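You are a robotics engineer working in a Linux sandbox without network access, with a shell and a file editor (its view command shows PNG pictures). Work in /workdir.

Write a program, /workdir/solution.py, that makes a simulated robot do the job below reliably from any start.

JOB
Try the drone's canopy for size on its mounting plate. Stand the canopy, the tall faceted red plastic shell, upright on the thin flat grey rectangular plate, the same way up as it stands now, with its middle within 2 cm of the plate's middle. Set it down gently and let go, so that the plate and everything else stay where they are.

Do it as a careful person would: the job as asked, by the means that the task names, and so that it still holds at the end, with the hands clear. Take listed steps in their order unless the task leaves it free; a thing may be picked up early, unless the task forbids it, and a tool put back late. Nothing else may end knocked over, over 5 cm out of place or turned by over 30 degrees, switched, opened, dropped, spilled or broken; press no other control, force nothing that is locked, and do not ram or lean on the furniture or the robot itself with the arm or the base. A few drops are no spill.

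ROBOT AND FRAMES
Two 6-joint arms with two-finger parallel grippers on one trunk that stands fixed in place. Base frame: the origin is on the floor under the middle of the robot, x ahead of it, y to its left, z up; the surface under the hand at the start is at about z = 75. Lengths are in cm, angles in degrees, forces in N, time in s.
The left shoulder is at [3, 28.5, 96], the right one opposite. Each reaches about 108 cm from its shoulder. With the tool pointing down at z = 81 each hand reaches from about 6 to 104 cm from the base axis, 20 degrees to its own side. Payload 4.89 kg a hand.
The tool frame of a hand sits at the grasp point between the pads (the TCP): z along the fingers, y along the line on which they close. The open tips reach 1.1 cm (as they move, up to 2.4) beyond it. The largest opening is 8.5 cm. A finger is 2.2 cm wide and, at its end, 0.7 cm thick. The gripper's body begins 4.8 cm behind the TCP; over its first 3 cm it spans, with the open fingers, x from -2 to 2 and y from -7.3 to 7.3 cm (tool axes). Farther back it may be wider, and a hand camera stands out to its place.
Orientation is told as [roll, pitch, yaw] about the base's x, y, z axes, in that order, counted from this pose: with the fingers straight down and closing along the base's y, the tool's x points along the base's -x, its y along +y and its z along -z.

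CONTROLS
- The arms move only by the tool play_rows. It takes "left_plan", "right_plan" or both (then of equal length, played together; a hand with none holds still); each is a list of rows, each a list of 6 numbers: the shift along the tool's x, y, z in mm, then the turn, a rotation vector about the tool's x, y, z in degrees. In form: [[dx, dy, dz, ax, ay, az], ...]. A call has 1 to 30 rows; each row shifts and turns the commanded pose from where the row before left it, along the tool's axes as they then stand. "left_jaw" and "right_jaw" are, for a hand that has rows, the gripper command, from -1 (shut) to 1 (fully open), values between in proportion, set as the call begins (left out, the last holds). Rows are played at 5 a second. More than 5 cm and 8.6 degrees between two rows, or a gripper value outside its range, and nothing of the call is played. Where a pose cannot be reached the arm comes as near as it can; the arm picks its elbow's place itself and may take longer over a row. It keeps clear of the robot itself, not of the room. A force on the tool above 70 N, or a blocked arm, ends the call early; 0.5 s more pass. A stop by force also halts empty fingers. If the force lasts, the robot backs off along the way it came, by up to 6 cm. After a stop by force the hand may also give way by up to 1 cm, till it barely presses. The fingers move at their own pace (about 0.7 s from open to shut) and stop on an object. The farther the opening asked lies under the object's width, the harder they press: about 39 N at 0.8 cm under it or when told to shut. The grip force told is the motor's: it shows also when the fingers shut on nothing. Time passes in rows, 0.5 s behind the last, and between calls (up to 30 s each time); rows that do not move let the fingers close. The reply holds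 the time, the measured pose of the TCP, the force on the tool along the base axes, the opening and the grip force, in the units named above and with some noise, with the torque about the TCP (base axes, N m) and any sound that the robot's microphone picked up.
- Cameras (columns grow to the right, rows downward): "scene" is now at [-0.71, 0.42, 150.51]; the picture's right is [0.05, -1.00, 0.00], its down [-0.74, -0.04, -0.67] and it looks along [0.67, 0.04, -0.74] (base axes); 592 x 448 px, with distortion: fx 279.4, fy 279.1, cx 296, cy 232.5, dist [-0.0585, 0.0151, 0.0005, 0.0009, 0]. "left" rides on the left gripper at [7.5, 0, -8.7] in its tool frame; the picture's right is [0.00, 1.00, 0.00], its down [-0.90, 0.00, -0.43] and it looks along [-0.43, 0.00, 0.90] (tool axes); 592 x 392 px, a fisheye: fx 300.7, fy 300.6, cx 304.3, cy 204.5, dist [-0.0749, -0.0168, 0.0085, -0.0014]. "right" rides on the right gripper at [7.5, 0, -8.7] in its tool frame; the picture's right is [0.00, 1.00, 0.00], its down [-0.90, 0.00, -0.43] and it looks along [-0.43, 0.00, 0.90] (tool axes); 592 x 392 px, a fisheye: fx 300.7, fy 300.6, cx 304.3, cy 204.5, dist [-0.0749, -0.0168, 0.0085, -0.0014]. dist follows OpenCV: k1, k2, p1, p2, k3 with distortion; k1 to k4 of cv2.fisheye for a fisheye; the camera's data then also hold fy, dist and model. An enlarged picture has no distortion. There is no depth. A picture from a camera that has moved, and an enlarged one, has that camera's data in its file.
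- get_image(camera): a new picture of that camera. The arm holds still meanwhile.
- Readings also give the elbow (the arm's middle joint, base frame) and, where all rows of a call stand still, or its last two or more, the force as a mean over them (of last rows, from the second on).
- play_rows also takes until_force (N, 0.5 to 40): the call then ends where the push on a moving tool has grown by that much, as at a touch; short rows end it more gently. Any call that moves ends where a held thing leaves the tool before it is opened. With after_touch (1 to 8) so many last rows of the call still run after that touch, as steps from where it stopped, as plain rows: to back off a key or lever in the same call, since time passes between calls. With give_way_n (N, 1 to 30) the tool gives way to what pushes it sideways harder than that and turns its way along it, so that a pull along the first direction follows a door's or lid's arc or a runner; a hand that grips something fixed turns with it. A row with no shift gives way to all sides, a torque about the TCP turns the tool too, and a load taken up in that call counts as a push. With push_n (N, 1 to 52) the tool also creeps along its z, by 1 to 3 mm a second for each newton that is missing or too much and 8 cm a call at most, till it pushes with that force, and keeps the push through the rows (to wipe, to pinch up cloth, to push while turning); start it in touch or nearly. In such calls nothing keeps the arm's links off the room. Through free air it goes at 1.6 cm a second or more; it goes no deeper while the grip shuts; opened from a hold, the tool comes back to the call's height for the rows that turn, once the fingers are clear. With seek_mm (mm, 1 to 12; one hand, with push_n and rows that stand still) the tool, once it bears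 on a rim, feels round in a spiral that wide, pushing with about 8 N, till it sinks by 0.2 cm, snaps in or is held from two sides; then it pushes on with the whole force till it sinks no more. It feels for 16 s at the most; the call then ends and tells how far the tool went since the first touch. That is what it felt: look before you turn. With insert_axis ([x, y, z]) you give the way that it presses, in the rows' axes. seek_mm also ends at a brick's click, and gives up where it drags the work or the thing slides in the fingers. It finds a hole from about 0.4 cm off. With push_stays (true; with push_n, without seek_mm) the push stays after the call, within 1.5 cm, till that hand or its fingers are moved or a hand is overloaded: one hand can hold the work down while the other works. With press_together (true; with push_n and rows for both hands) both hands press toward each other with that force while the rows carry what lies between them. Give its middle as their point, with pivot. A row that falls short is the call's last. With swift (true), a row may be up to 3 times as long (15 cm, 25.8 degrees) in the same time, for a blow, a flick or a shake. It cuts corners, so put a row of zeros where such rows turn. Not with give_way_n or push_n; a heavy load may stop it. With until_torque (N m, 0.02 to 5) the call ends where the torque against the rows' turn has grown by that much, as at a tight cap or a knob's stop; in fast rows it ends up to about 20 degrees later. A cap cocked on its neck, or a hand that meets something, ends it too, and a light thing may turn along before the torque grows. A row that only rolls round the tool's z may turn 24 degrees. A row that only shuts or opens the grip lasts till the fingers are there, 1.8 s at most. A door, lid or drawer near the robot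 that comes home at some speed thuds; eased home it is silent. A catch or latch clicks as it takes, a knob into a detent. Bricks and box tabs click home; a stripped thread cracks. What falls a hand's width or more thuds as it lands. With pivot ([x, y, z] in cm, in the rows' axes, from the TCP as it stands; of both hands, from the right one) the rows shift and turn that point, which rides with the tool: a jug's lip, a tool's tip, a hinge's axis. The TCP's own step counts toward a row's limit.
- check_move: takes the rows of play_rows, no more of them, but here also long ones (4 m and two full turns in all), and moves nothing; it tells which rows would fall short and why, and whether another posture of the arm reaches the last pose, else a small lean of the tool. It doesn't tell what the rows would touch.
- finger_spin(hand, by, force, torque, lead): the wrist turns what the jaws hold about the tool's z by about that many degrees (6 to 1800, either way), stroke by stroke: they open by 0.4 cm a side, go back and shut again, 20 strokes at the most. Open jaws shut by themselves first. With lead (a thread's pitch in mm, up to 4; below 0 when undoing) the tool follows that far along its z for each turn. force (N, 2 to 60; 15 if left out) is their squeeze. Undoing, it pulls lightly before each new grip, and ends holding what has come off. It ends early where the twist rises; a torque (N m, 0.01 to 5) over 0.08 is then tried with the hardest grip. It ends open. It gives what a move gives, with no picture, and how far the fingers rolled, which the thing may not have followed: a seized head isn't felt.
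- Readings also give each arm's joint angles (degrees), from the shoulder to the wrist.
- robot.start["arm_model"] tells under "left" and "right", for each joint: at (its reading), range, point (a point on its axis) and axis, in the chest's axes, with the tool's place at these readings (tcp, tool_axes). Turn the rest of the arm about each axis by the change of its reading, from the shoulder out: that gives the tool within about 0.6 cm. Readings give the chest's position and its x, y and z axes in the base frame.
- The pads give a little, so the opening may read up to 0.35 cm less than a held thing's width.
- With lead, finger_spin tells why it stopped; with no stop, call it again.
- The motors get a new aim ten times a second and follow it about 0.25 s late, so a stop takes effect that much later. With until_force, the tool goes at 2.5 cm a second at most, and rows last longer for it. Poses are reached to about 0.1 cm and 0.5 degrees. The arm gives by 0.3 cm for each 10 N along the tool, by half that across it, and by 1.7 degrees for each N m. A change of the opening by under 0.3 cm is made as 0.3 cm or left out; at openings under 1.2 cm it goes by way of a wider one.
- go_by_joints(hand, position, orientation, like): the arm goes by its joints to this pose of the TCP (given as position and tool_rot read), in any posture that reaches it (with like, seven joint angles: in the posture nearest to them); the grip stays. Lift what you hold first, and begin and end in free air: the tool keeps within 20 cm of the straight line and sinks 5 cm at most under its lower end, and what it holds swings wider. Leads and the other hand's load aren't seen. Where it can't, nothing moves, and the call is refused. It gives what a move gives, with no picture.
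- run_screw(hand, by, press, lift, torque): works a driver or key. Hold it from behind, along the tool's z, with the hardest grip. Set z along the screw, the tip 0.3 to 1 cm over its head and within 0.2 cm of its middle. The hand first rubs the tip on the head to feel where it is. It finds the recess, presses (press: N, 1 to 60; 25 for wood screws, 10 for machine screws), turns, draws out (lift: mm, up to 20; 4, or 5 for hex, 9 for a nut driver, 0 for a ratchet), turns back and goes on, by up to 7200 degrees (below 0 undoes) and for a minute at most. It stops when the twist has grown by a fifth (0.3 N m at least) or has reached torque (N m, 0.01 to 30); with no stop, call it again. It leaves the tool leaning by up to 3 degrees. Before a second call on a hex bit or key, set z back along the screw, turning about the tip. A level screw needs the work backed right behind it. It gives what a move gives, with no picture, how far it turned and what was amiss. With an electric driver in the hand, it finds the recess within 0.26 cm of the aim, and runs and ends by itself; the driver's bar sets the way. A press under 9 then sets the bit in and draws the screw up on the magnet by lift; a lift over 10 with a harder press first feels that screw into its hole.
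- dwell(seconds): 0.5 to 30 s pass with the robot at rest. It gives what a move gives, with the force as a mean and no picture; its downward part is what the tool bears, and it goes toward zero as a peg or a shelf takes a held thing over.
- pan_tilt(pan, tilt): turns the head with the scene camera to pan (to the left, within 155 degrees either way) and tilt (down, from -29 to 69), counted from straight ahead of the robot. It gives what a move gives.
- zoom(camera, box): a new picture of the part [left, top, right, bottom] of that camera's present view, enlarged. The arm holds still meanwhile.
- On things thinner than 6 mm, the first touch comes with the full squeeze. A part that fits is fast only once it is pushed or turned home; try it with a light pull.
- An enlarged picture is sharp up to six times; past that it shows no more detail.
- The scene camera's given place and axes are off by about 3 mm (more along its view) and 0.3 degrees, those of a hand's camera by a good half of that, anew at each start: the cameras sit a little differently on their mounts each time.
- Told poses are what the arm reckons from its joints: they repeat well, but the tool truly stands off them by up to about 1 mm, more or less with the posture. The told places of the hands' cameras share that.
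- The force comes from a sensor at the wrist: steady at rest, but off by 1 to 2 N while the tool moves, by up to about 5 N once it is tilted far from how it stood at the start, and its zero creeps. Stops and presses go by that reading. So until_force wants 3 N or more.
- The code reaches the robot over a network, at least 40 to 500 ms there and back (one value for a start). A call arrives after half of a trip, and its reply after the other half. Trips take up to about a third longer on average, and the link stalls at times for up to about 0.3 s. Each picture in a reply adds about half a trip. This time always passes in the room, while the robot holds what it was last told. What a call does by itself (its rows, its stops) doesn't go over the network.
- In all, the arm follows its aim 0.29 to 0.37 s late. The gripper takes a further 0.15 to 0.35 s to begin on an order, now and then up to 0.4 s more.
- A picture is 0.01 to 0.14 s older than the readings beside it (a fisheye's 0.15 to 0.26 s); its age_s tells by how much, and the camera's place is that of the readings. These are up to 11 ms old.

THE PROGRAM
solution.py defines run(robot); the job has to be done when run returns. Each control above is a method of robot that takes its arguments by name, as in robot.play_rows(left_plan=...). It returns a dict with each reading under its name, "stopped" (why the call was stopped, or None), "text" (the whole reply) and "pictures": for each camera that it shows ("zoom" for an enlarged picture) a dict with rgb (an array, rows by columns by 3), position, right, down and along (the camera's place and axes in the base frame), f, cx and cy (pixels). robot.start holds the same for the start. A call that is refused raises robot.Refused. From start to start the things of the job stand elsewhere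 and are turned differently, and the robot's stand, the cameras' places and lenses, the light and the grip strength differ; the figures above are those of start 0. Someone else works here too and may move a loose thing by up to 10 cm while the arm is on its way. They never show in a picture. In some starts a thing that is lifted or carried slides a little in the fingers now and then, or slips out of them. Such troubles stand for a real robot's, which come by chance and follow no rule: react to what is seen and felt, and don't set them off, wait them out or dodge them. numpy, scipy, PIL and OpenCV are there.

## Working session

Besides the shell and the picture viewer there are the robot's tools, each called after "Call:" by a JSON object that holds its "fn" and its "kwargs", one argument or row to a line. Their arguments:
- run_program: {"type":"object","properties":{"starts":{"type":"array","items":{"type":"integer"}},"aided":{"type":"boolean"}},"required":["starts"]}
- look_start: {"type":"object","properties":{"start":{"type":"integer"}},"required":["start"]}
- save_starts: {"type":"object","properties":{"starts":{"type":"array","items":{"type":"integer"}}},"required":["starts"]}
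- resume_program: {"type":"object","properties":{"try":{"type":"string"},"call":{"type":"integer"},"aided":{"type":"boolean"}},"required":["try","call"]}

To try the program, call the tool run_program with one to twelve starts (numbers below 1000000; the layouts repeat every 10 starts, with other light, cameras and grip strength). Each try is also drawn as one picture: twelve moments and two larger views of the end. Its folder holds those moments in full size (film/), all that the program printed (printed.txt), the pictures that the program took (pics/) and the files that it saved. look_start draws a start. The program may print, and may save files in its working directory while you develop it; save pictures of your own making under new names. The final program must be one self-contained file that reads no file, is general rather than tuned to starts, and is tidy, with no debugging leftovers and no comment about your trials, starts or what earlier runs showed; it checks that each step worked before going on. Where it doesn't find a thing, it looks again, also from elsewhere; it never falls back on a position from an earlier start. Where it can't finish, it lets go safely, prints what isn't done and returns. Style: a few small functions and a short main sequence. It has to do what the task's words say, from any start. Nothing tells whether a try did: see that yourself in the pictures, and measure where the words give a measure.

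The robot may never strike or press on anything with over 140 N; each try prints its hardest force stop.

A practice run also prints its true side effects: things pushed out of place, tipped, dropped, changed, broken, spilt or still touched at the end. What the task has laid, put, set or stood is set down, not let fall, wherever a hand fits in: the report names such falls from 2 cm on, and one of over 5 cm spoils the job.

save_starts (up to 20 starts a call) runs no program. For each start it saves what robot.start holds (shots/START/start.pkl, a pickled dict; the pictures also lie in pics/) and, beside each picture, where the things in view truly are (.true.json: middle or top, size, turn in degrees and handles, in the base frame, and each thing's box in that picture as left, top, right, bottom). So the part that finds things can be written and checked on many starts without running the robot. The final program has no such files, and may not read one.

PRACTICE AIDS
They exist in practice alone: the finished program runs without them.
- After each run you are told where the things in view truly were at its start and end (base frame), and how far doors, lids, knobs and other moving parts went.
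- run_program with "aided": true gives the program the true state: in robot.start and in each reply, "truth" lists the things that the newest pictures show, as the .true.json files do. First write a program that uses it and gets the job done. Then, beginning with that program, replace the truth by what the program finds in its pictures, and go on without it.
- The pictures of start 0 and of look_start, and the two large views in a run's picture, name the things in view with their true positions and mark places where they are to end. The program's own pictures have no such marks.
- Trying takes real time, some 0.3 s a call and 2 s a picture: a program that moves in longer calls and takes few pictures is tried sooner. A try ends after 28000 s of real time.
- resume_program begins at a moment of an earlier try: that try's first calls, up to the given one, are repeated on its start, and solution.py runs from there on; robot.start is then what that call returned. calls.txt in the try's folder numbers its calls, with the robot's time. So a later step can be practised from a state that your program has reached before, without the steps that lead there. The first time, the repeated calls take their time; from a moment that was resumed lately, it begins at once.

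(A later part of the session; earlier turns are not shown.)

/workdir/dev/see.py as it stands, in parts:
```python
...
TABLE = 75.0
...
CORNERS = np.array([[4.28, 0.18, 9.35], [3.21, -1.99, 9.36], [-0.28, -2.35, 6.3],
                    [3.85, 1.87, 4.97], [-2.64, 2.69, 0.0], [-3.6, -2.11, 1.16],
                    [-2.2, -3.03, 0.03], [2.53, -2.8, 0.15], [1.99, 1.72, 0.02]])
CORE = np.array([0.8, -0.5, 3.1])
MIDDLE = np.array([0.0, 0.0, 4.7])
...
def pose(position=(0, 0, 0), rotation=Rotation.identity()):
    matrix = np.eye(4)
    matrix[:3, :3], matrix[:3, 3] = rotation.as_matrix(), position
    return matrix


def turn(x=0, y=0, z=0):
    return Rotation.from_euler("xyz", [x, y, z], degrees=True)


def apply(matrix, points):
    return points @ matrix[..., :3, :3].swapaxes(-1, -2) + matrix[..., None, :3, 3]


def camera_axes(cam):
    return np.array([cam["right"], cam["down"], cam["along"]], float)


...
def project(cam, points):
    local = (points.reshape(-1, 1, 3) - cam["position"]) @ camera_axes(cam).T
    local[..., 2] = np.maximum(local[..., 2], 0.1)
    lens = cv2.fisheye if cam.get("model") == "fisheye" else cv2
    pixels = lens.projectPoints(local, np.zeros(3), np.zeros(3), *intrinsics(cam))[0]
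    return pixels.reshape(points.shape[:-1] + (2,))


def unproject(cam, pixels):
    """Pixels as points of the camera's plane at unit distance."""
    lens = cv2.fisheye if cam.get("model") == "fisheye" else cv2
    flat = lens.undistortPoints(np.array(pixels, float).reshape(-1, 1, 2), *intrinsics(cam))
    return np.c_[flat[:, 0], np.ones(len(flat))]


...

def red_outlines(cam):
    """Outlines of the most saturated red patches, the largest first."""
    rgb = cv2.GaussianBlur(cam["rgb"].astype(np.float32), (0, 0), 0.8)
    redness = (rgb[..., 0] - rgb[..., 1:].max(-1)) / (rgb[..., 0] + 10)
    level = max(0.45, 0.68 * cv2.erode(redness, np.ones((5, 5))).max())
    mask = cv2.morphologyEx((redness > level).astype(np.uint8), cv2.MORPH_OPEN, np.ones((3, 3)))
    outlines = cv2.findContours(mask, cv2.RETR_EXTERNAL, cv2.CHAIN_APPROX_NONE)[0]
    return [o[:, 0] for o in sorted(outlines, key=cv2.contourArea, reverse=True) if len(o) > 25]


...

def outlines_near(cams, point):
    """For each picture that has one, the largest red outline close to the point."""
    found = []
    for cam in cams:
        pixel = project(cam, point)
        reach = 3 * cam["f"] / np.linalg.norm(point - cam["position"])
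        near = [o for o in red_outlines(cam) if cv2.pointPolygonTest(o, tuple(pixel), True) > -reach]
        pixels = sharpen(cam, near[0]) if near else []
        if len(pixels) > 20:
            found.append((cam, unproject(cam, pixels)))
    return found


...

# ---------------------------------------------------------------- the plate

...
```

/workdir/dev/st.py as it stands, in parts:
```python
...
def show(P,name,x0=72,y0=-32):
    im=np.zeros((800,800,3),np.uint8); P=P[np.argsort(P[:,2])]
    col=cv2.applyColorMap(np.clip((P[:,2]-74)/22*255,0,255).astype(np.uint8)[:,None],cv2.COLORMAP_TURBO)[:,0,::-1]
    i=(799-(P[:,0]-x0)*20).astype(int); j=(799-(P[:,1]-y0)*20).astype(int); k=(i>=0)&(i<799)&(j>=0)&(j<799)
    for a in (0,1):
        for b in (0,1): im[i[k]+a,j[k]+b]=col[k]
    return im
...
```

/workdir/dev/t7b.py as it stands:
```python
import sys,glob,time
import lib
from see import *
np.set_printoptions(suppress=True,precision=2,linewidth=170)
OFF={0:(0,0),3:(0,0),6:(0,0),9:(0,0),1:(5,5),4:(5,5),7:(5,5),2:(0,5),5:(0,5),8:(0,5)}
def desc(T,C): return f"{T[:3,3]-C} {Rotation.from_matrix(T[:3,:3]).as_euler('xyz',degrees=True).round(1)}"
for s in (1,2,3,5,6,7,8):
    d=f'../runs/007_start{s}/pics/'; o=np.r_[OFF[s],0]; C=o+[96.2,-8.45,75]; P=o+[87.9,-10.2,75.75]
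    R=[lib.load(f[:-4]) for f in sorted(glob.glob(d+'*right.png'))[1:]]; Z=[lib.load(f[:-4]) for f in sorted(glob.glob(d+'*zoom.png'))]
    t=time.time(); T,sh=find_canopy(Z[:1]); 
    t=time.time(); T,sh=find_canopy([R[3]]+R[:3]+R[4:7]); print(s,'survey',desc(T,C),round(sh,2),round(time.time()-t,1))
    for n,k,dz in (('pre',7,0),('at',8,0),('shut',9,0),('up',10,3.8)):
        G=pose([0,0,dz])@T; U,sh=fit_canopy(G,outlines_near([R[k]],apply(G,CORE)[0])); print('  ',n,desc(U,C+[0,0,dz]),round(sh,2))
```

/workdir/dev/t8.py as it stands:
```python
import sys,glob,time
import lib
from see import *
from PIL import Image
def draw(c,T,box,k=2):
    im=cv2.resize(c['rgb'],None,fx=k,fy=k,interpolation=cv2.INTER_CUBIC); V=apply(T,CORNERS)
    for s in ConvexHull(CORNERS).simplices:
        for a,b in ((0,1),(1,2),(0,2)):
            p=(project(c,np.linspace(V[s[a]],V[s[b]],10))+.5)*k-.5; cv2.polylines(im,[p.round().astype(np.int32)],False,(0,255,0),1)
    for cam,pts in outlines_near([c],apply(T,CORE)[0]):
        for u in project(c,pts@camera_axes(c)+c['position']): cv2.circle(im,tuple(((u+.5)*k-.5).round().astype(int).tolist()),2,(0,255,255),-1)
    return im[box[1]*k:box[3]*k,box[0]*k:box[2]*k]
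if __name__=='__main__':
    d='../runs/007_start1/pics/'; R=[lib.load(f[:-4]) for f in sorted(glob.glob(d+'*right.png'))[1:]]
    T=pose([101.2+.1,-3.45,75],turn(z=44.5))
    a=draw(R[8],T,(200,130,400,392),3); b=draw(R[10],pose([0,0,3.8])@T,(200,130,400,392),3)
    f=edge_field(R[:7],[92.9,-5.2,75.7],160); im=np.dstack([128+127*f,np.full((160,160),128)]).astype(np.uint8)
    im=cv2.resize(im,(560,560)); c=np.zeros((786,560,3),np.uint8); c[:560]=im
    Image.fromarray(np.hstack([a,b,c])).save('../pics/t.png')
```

```bash
cd /workdir/dev; python3 - <<'E'
s=open('see.py').read()
a=s.index('def red_outlines'); b=s.index('# ---------------------------------------------------------------- the plate')
s=s[:a]+'''def red_patches(cam):
    """Outlines of the most saturated red patches, the largest first."""
    rgb = cv2.GaussianBlur(cam["rgb"].astype(np.float32), (0, 0), 0.8)
    redness = (rgb[..., 0] - rgb[..., 1:].max(-1)) / (rgb[..., 0] + 10)
    level = max(0.45, 0.68 * cv2.erode(redness, np.ones((5, 5))).max())
    mask = cv2.morphologyEx((redness > level).astype(np.uint8), cv2.MORPH_OPEN, np.ones((3, 3)))
    outlines = cv2.findContours(mask, cv2.RETR_EXTERNAL, cv2.CHAIN_APPROX_NONE)[0]
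    return [o[:, 0] for o in sorted(outlines, key=cv2.contourArea, reverse=True) if len(o) > 25]


def patch_edges(cam, outline):
    """Pixels on the rim of a patch and on the ridges inside it, but none at the hand's palm."""
    region = cv2.dilate(cv2.fillPoly(np.zeros(cam["rgb"].shape[:2], np.uint8), [outline], 1), np.ones((7, 7)))
    if cam.get("model") == "fisheye":
        region[int(cam["cy"] + 0.52 * cam["f"]):] = 0
    rgb = cv2.GaussianBlur(cam["rgb"].astype(np.float32), (0, 0), 1.3)
    down, across = (np.int16(slope * 100) for slope in np.gradient(rgb, axis=(0, 1)))
    pixels = np.argwhere(cv2.Canny(across, down, 170, 300, L2gradient=True) * region)[:, ::-1]
    return pixels[::max(1, len(pixels) // 150)]


def edges_near(cams, point):
    """For each picture that has one, the edges of the largest red patch close to the point."""
    found = []
    for cam in cams:
        pixel = project(cam, point)
        reach = 3 * cam["f"] / np.linalg.norm(point - cam["position"])
        near = [o for o in red_patches(cam) if cv2.pointPolygonTest(o, tuple(pixel), True) > -reach]
        pixels = patch_edges(cam, near[0]) if near else []
        if len(pixels) > 30:
            found.append((cam, unproject(cam, pixels)[:, None, :2]))
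    return found


def edge_gaps(canopy, edges):
    """How far each edge point lies from the nearest edge that the canopy would show."""
    gaps = []
    for cam, points in edges:
        local = (apply(canopy, CORNERS) - cam["position"]) @ camera_axes(cam).T
        facing = SHELL.equations @ np.linalg.inv(canopy) @ [*cam["position"], 1] > 0
        triangles = (local[:, :2] / np.maximum(local[:, 2:], 0.5))[SHELL.simplices[facing]]
        starts, spans = triangles.reshape(-1, 2), (np.roll(triangles, 1, 1) - triangles).reshape(-1, 2)
        along = np.clip(((points - starts) * spans).sum(-1) / (spans ** 2).sum(-1), 0, 1)
        apart = np.linalg.norm(points - starts - along[..., None] * spans, axis=-1)
        gaps.append(apart.min(1, initial=1) * np.linalg.norm(local.mean(0)))
    return np.concatenate(gaps)


def fit_canopy(guess, edges, free=(0, 1, 2, 3, 4, 5)):
    """The pose near the guess that fits the edges, and the share of them that it explains."""
    core = apply(guess, CORE)[0]

    def moved(values):
        change = np.zeros(6)
        change[list(free)] = values
        return pose(core + change[:3], Rotation.from_rotvec(change[3:] / 4)) @ pose(-core) @ guess

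    values = np.zeros(len(free))
    for scale in (0.4, 0.08):
        values = least_squares(lambda v: edge_gaps(moved(v), edges), values,
                               loss="cauchy", f_scale=scale, max_nfev=25).x
    return moved(values), np.mean(edge_gaps(moved(values), edges) < 0.2)


def find_canopy(cams):
    """The pose of the standing canopy in these pictures and its share, or None."""
    fits = []
    for outline in red_patches(cams[0])[:3]:
        ray = unproject(cams[0], outline.mean(0))[0] @ camera_axes(cams[0])
        core = cams[0]["position"] + ray * (TABLE + CORE[2] - cams[0]["position"][2]) / ray[2]
        edges = edges_near(cams, core)
        if ray[2] < 0 and edges:
            guesses = [pose(core, turn(z=yaw)) @ pose(-CORE) for yaw in range(0, 360, 30)]
            fits += [(*fit_canopy(guess, edges, (0, 1, 5)), edges) for guess in guesses]
    if not fits:
        return None
    canopy, share, edges = max(fits, key=lambda fit: fit[1])
    return fit_canopy(canopy, edges) if len(edges) > 1 else (canopy, share)


'''+s[b:]
s=s.replace("CORE = np","SHELL = ConvexHull(CORNERS)\nCORE = np",1)
open('see.py','w').write(s)
E
sed -i 's/outlines_near/edges_near/' t7b.py t8.py; sed -i 's/pts@camera_axes/np.c_[pts[:,0],np.ones(len(pts))]@camera_axes/' t8.py; python3 t7b.py
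```

```text
1 survey [ 0.19 -0.09 -0.04] [ 0.1  1.2 44.9] 0.92 4.8
   pre [ 0.14 -0.14  0.21] [ 0.2  0.2 44.8] 0.98
   at [ 0.25 -0.06  0.2 ] [-0.2 -0.5 44.8] 0.83
   shut [ 0.24 -0.04  0.18] [ 0.  -0.3 44.5] 0.85
   up [2.7  1.01 0.75] [ -8.  -19.   40.3] 0.57
2 survey [-0.17  0.05  0.15] [ 0.3  0.9 45. ] 0.9 6.7
   pre [-0.15  0.01  0.28] [ 0.3  0.4 45.1] 0.94
   at [-0.08  0.06  0.2 ] [-0.1 -0.2 44.8] 0.9
   shut [-0.01  0.05  0.27] [-0.4 -0.7 44.6] 0.86
   up [2.19 1.06 0.6 ] [ -7.2 -16.7  38.9] 0.74
3 survey [0.   0.06 0.31] [ 0.3  0.9 45.1] 0.92 6.5
   pre [-0.06 -0.04  0.38] [ 0.3  0.2 45.1] 0.91
   at [1.72 0.82 0.48] [ -4.7 -13.   41.2] 0.79
   shut [ 0.07 -0.07  0.39] [-0.  -0.1 44.6] 0.82
   up [2.45 0.81 0.63] [ -8.1 -16.5  37.8] 0.7
5 survey [-0.4   0.17  0.06] [ 0.5  0.9 45.5] 0.88 6.9
   pre [-0.3   0.02  0.11] [ 0.3 -0.1 45. ] 0.94
   at [-0.25 -0.01  0.12] [ 0.2 -0.2 45.1] 0.9
   shut [-0.18 -0.01  0.16] [-0.5 -0.6 44.6] 0.81
   up [2.13 1.21 0.38] [ -6.6 -17.7  38.5] 0.72
6 survey [-0.04  0.25  0.48] [ 0.2  0.3 45.2] 0.94 7.0
   pre [-0.13  0.15  0.48] [-0.1  0.1 44.8] 0.92
   at [-0.09  0.18  0.45] [-0.3 -0.6 44.6] 0.95
   shut [-0.11  0.18  0.43] [-0.1 -0.2 44.4] 0.86
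   up [-0.11  0.18  0.43] [-0.3 -0.5 44.4] 0.73
7 survey [-0.15 -0.15 -0.18] [ 0.8  1.1 46. ] 0.9 6.1
   pre [-0.02 -0.18 -0.01] [ 0.3  0.6 45.1] 0.88
   at [ 0.06 -0.19 -0.02] [ 0.1  0.2 45. ] 0.85
   shut [ 0.04 -0.19 -0.02] [ 0.1  0.2 45.4] 0.83
   up [2.39 0.39 1.2 ] [ -9.3 -25.2  26.9] 0.61
8 survey [0.19 0.03 0.08] [ 0.4  0.4 45.4] 0.93 6.5
   pre [ 0.16 -0.05  0.14] [ 0.4 -0.  44.9] 0.93
   at [ 0.21 -0.11  0.12] [ 0.1  0.2 45. ] 0.89
   shut [ 0.32 -0.09  0.12] [-0.  -0.5 44.3] 0.88
   up [ 0.66  0.24 -3.67] [-6.1  1.  35.6] 0.85
```

```bash
cd /workdir; ls; cat dev/see.py
```

```text
dev
pics
runs
shots
solution.py
start0
"""Stand the red canopy upright on the grey mounting plate (cm, degrees, base frame)."""
from itertools import product

import cv2
import numpy as np
from scipy.optimize import least_squares
from scipy.spatial import ConvexHull, cKDTree
from scipy.spatial.transform import Rotation

TABLE = 75.0
PLATE_SIZE = (6.0, 4.4)
# The canopy's corners in its own frame: origin on its foot, right under its middle.
CORNERS = np.array([[4.28, 0.18, 9.35], [3.21, -1.99, 9.36], [-0.28, -2.35, 6.3],
                    [3.85, 1.87, 4.97], [-2.64, 2.69, 0.0], [-3.6, -2.11, 1.16],
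                    [-2.2, -3.03, 0.03], [2.53, -2.8, 0.15], [1.99, 1.72, 0.02]])
SHELL = ConvexHull(CORNERS)
CORE = np.array([0.8, -0.5, 3.1])
MIDDLE = np.array([0.0, 0.0, 4.7])


# ---------------------------------------------------------------- poses and cameras

def pose(position=(0, 0, 0), rotation=Rotation.identity()):
    matrix = np.eye(4)
    matrix[:3, :3], matrix[:3, 3] = rotation.as_matrix(), position
    return matrix


def turn(x=0, y=0, z=0):
    return Rotation.from_euler("xyz", [x, y, z], degrees=True)


def apply(matrix, points):
    return points @ matrix[..., :3, :3].swapaxes(-1, -2) + matrix[..., None, :3, 3]


def camera_axes(cam):
    return np.array([cam["right"], cam["down"], cam["along"]], float)


def intrinsics(cam):
    matrix = np.array([[cam["f"], 0, cam["cx"]], [0, cam.get("fy", cam["f"]), cam["cy"]], [0, 0, 1]])
    return matrix, np.array(cam.get("dist", np.zeros(4)), float)


def project(cam, points):
    local = (points.reshape(-1, 1, 3) - cam["position"]) @ camera_axes(cam).T
    local[..., 2] = np.maximum(local[..., 2], 0.1)
    lens = cv2.fisheye if cam.get("model") == "fisheye" else cv2
    pixels = lens.projectPoints(local, np.zeros(3), np.zeros(3), *intrinsics(cam))[0]
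    return pixels.reshape(points.shape[:-1] + (2,))


def unproject(cam, pixels):
    """Pixels as points of the camera's plane at unit distance."""
    lens = cv2.fisheye if cam.get("model") == "fisheye" else cv2
    flat = lens.undistortPoints(np.array(pixels, float).reshape(-1, 1, 2), *intrinsics(cam))
    return np.c_[flat[:, 0], np.ones(len(flat))]


def view_of(cam, points):
    """The picture's log colours at a grid of points, and where the picture shows them."""
    height, width = cam["rgb"].shape[:2]
    pixels = project(cam, points).astype(np.float32)
    shown = ((pixels > 2) & (pixels < [width - 3, height - 3])).all(-1)
    if cam.get("model") == "fisheye":
        across, down = np.moveaxis((pixels - [cam["cx"], cam["cy"]]) / cam["f"], -1, 0)
        fingers = (down > 0.55) | (down > 0.1) & (abs(across) > 0.26)
        shown &= (np.hypot(across, down) < 0.93) & ~fingers
    colours = cv2.remap(cam["rgb"], pixels, None, cv2.INTER_CUBIC).astype(np.float32)
    return np.log(cv2.GaussianBlur(colours, (0, 0), 0.7) + 25), shown


def level_grid(centre, step, size):
    """A horizontal square of points: rows along x, columns along y."""
    offsets = (np.mgrid[:size, :size].transpose(1, 2, 0) - size / 2) * step
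    return np.dstack([offsets, np.zeros((size, size))]) + centre


# ---------------------------------------------------------------- the canopy

def red_patches(cam):
    """Outlines of the most saturated red patches, the largest first."""
    rgb = cv2.GaussianBlur(cam["rgb"].astype(np.float32), (0, 0), 0.8)
    redness = (rgb[..., 0] - rgb[..., 1:].max(-1)) / (rgb[..., 0] + 10)
    level = max(0.45, 0.68 * cv2.erode(redness, np.ones((5, 5))).max())
    mask = cv2.morphologyEx((redness > level).astype(np.uint8), cv2.MORPH_OPEN, np.ones((3, 3)))
    outlines = cv2.findContours(mask, cv2.RETR_EXTERNAL, cv2.CHAIN_APPROX_NONE)[0]
    return [o[:, 0] for o in sorted(outlines, key=cv2.contourArea, reverse=True) if len(o) > 25]


def patch_edges(cam, outline):
    """Pixels on the rim of a patch and on the ridges inside it, but none at the hand's palm."""
    region = cv2.dilate(cv2.fillPoly(np.zeros(cam["rgb"].shape[:2], np.uint8), [outline], 1), np.ones((7, 7)))
    if cam.get("model") == "fisheye":
        region[int(cam["cy"] + 0.52 * cam["f"]):] = 0
    rgb = cv2.GaussianBlur(cam["rgb"].astype(np.float32), (0, 0), 1.3)
    down, across = (np.int16(slope * 100) for slope in np.gradient(rgb, axis=(0, 1)))
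    pixels = np.argwhere(cv2.Canny(across, down, 170, 300, L2gradient=True) * region)[:, ::-1]
    return pixels[::max(1, len(pixels) // 150)]


def edges_near(cams, point):
    """For each picture that has one, the edges of the largest red patch close to the point."""
    found = []
    for cam in cams:
        pixel = project(cam, point)
        reach = 3 * cam["f"] / np.linalg.norm(point - cam["position"])
        near = [o for o in red_patches(cam) if cv2.pointPolygonTest(o, tuple(pixel), True) > -reach]
        pixels = patch_edges(cam, near[0]) if near else []
        if len(pixels) > 30:
            found.append((cam, unproject(cam, pixels)[:, None, :2]))
    return found


def edge_gaps(canopy, edges):
    """How far each edge point lies from the nearest edge that the canopy would show."""
    gaps = []
    for cam, points in edges:
        local = (apply(canopy, CORNERS) - cam["position"]) @ camera_axes(cam).T
        facing = SHELL.equations @ np.linalg.inv(canopy) @ [*cam["position"], 1] > 0
        triangles = (local[:, :2] / np.maximum(local[:, 2:], 0.5))[SHELL.simplices[facing]]
        starts, spans = triangles.reshape(-1, 2), (np.roll(triangles, 1, 1) - triangles).reshape(-1, 2)
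        along = np.clip(((points - starts) * spans).sum(-1) / (spans ** 2).sum(-1), 0, 1)
        apart = np.linalg.norm(points - starts - along[..., None] * spans, axis=-1)
        gaps.append(apart.min(1, initial=1) * np.linalg.norm(local.mean(0)))
    return np.concatenate(gaps)


def fit_canopy(guess, edges, free=(0, 1, 2, 3, 4, 5)):
    """The pose near the guess that fits the edges, and the share of them that it explains."""
    core = apply(guess, CORE)[0]

    def moved(values):
        change = np.zeros(6)
        change[list(free)] = values
        return pose(core + change[:3], Rotation.from_rotvec(change[3:] / 4)) @ pose(-core) @ guess

    values = np.zeros(len(free))
    for scale in (0.4, 0.08):
        values = least_squares(lambda v: edge_gaps(moved(v), edges), values,
                               loss="cauchy", f_scale=scale, max_nfev=25).x
    return moved(values), np.mean(edge_gaps(moved(values), edges) < 0.2)


def find_canopy(cams):
    """The pose of the standing canopy in these pictures and its share, or None."""
    fits = []
    for outline in red_patches(cams[0])[:3]:
        ray = unproject(cams[0], outline.mean(0))[0] @ camera_axes(cams[0])
        core = cams[0]["position"] + ray * (TABLE + CORE[2] - cams[0]["position"][2]) / ray[2]
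        edges = edges_near(cams, core)
        if ray[2] < 0 and edges:
            guesses = [pose(core, turn(z=yaw)) @ pose(-CORE) for yaw in range(0, 360, 30)]
            fits += [(*fit_canopy(guess, edges, (0, 1, 5)), edges) for guess in guesses]
    if not fits:
        return None
    canopy, share, edges = max(fits, key=lambda fit: fit[1])
    return fit_canopy(canopy, edges) if len(edges) > 1 else (canopy, share)


# ---------------------------------------------------------------- the plate

def edge_field(cams, centre, size):
    """Mean edge direction over the pictures, on a level square with 1 mm pixels."""
    grid = level_grid(centre, 0.1, size)
    total, count = np.zeros((size, size, 2), np.float32), np.zeros((size, size, 1), np.float32)
    for cam in cams:
        colours, shown = view_of(cam, grid)
        slope = np.dstack(np.gradient(cv2.GaussianBlur(colours.mean(-1), (0, 0), 1.0)))
        total += shown[..., None] * slope / np.sqrt((slope ** 2).sum(-1, keepdims=True) + 0.02 ** 2)
        count += shown[..., None]
    return total / np.maximum(count, min(2, len(cams)))


def match_plate(cams, centre, size, heights, yaws):
    """Score, middle and yaw of the best plate-sized rectangle with four edges and a plain face."""
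    long, wide = (round(5 * side) for side in PLATE_SIZE)
    best = (-np.inf, None, None)
    for z in heights:
        field = edge_field(cams, [*centre[:2], z], size)
        for yaw in yaws:
            axes = turn(z=yaw).as_matrix()[:2, :2].astype(np.float32)
            spin = cv2.getRotationMatrix2D((size / 2, size / 2), -yaw, 1)
            turned = cv2.warpAffine(field, spin, (size, size)) @ axes
            ends = abs(cv2.blur(turned[..., 0], (2 * wide - 3, 1)))
            flanks = abs(cv2.blur(turned[..., 1], (1, 2 * long - 3)))
            sides = [np.roll(ends, s * long, 0) for s in (1, -1)] + [np.roll(flanks, s * wide, 1) for s in (1, -1)]
            face = cv2.blur(np.linalg.norm(turned, axis=-1), (2 * wide - 9, 2 * long - 9))
            score = (np.mean(sides, 0) + np.min(sides, 0)) / 2 - face / 2
            peak = np.unravel_index(score.argmax(), score.shape)
            if score[peak] > best[0]:
                best = (score[peak], np.r_[centre[:2] + axes @ (np.array(peak) - size / 2) * 0.1, z], yaw)
    return best


def find_plate(cams, centre):
    _, middle, yaw = match_plate(cams, centre, 560, [TABLE + 0.3, TABLE + 1.1], range(0, 180, 4))
    return match_plate(cams, middle, 110, TABLE + np.arange(-0.4, 2.1, 0.15), range(yaw - 4, yaw + 5))


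# ---------------------------------------------------------------- everything else

def sweep_edges(views, index, focal, heights):
    """3D edge points of one levelled view, at the heights where the other views agree best."""
    def product_mean(a, b):
        return cv2.blur(cv2.transform(a * b, np.ones((1, 3), np.float32)), (5, 5))[edges]

    origin, detail, shown, edges = views[index]
    size, energy = len(shown), product_mean(detail, detail) + 3e-4
    scores = []
    for z in heights:
        matches = []
        for place, other, other_shown, _ in views[:index] + views[index + 1:]:
            scale = (origin[2] - z) / (place[2] - z)
            shift = size / 2 * (1 - scale) + focal * (origin - place)[:2] / (place[2] - z)
            warp = np.array([[scale, 0, shift[1]], [0, scale, shift[0]]])
            seen, valid = (cv2.warpAffine(image, warp, (size, size), flags=cv2.WARP_INVERSE_MAP | cv2.INTER_LINEAR)
                           for image in (other, other_shown))
            matches.append(valid[edges] * product_mean(detail, seen) / np.sqrt(energy * (product_mean(seen, seen) + 3e-4)))
        scores.append(np.sort(matches, 0)[-2:].mean(0))
    scores = np.array(scores)
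    z, best = heights[scores.argmax(0)], scores.max(0)
    rival = np.where(abs(heights[:, None] - z) > 1.3, scores, 0).max(0)
    points = np.c_[origin[:2] + (np.transpose(edges) - size / 2) / focal * (origin[2] - z)[:, None], z]
    return points[(best > 0.7) & (rival < best - 0.08)]


def edge_cloud(cams, focal=280, size=560):
    """Points on the edges of the things under the cameras that several views confirm."""
    views = []
    for cam in cams:
        colours, shown = view_of(cam, level_grid(cam["position"] - [0, 0, 1], 1 / focal, size))
        edges = cv2.Canny(((colours - 3.2) * 100).astype(np.uint8), 25, 50, L2gradient=True)
        detail = colours - cv2.GaussianBlur(colours, (0, 0), 2.5)
        views.append((cam["position"], detail, shown.astype(np.uint8), np.nonzero(edges * shown)))
    heights = np.arange(TABLE - 1, TABLE + 23, 0.25)
    clouds = [sweep_edges(views, index, focal, heights) for index in range(len(views))]
    points = np.vstack(clouds)
    votes = sum(cKDTree(cloud).query(points)[0] < 0.35 for cloud in clouds)
    return points[votes >= 3]
```

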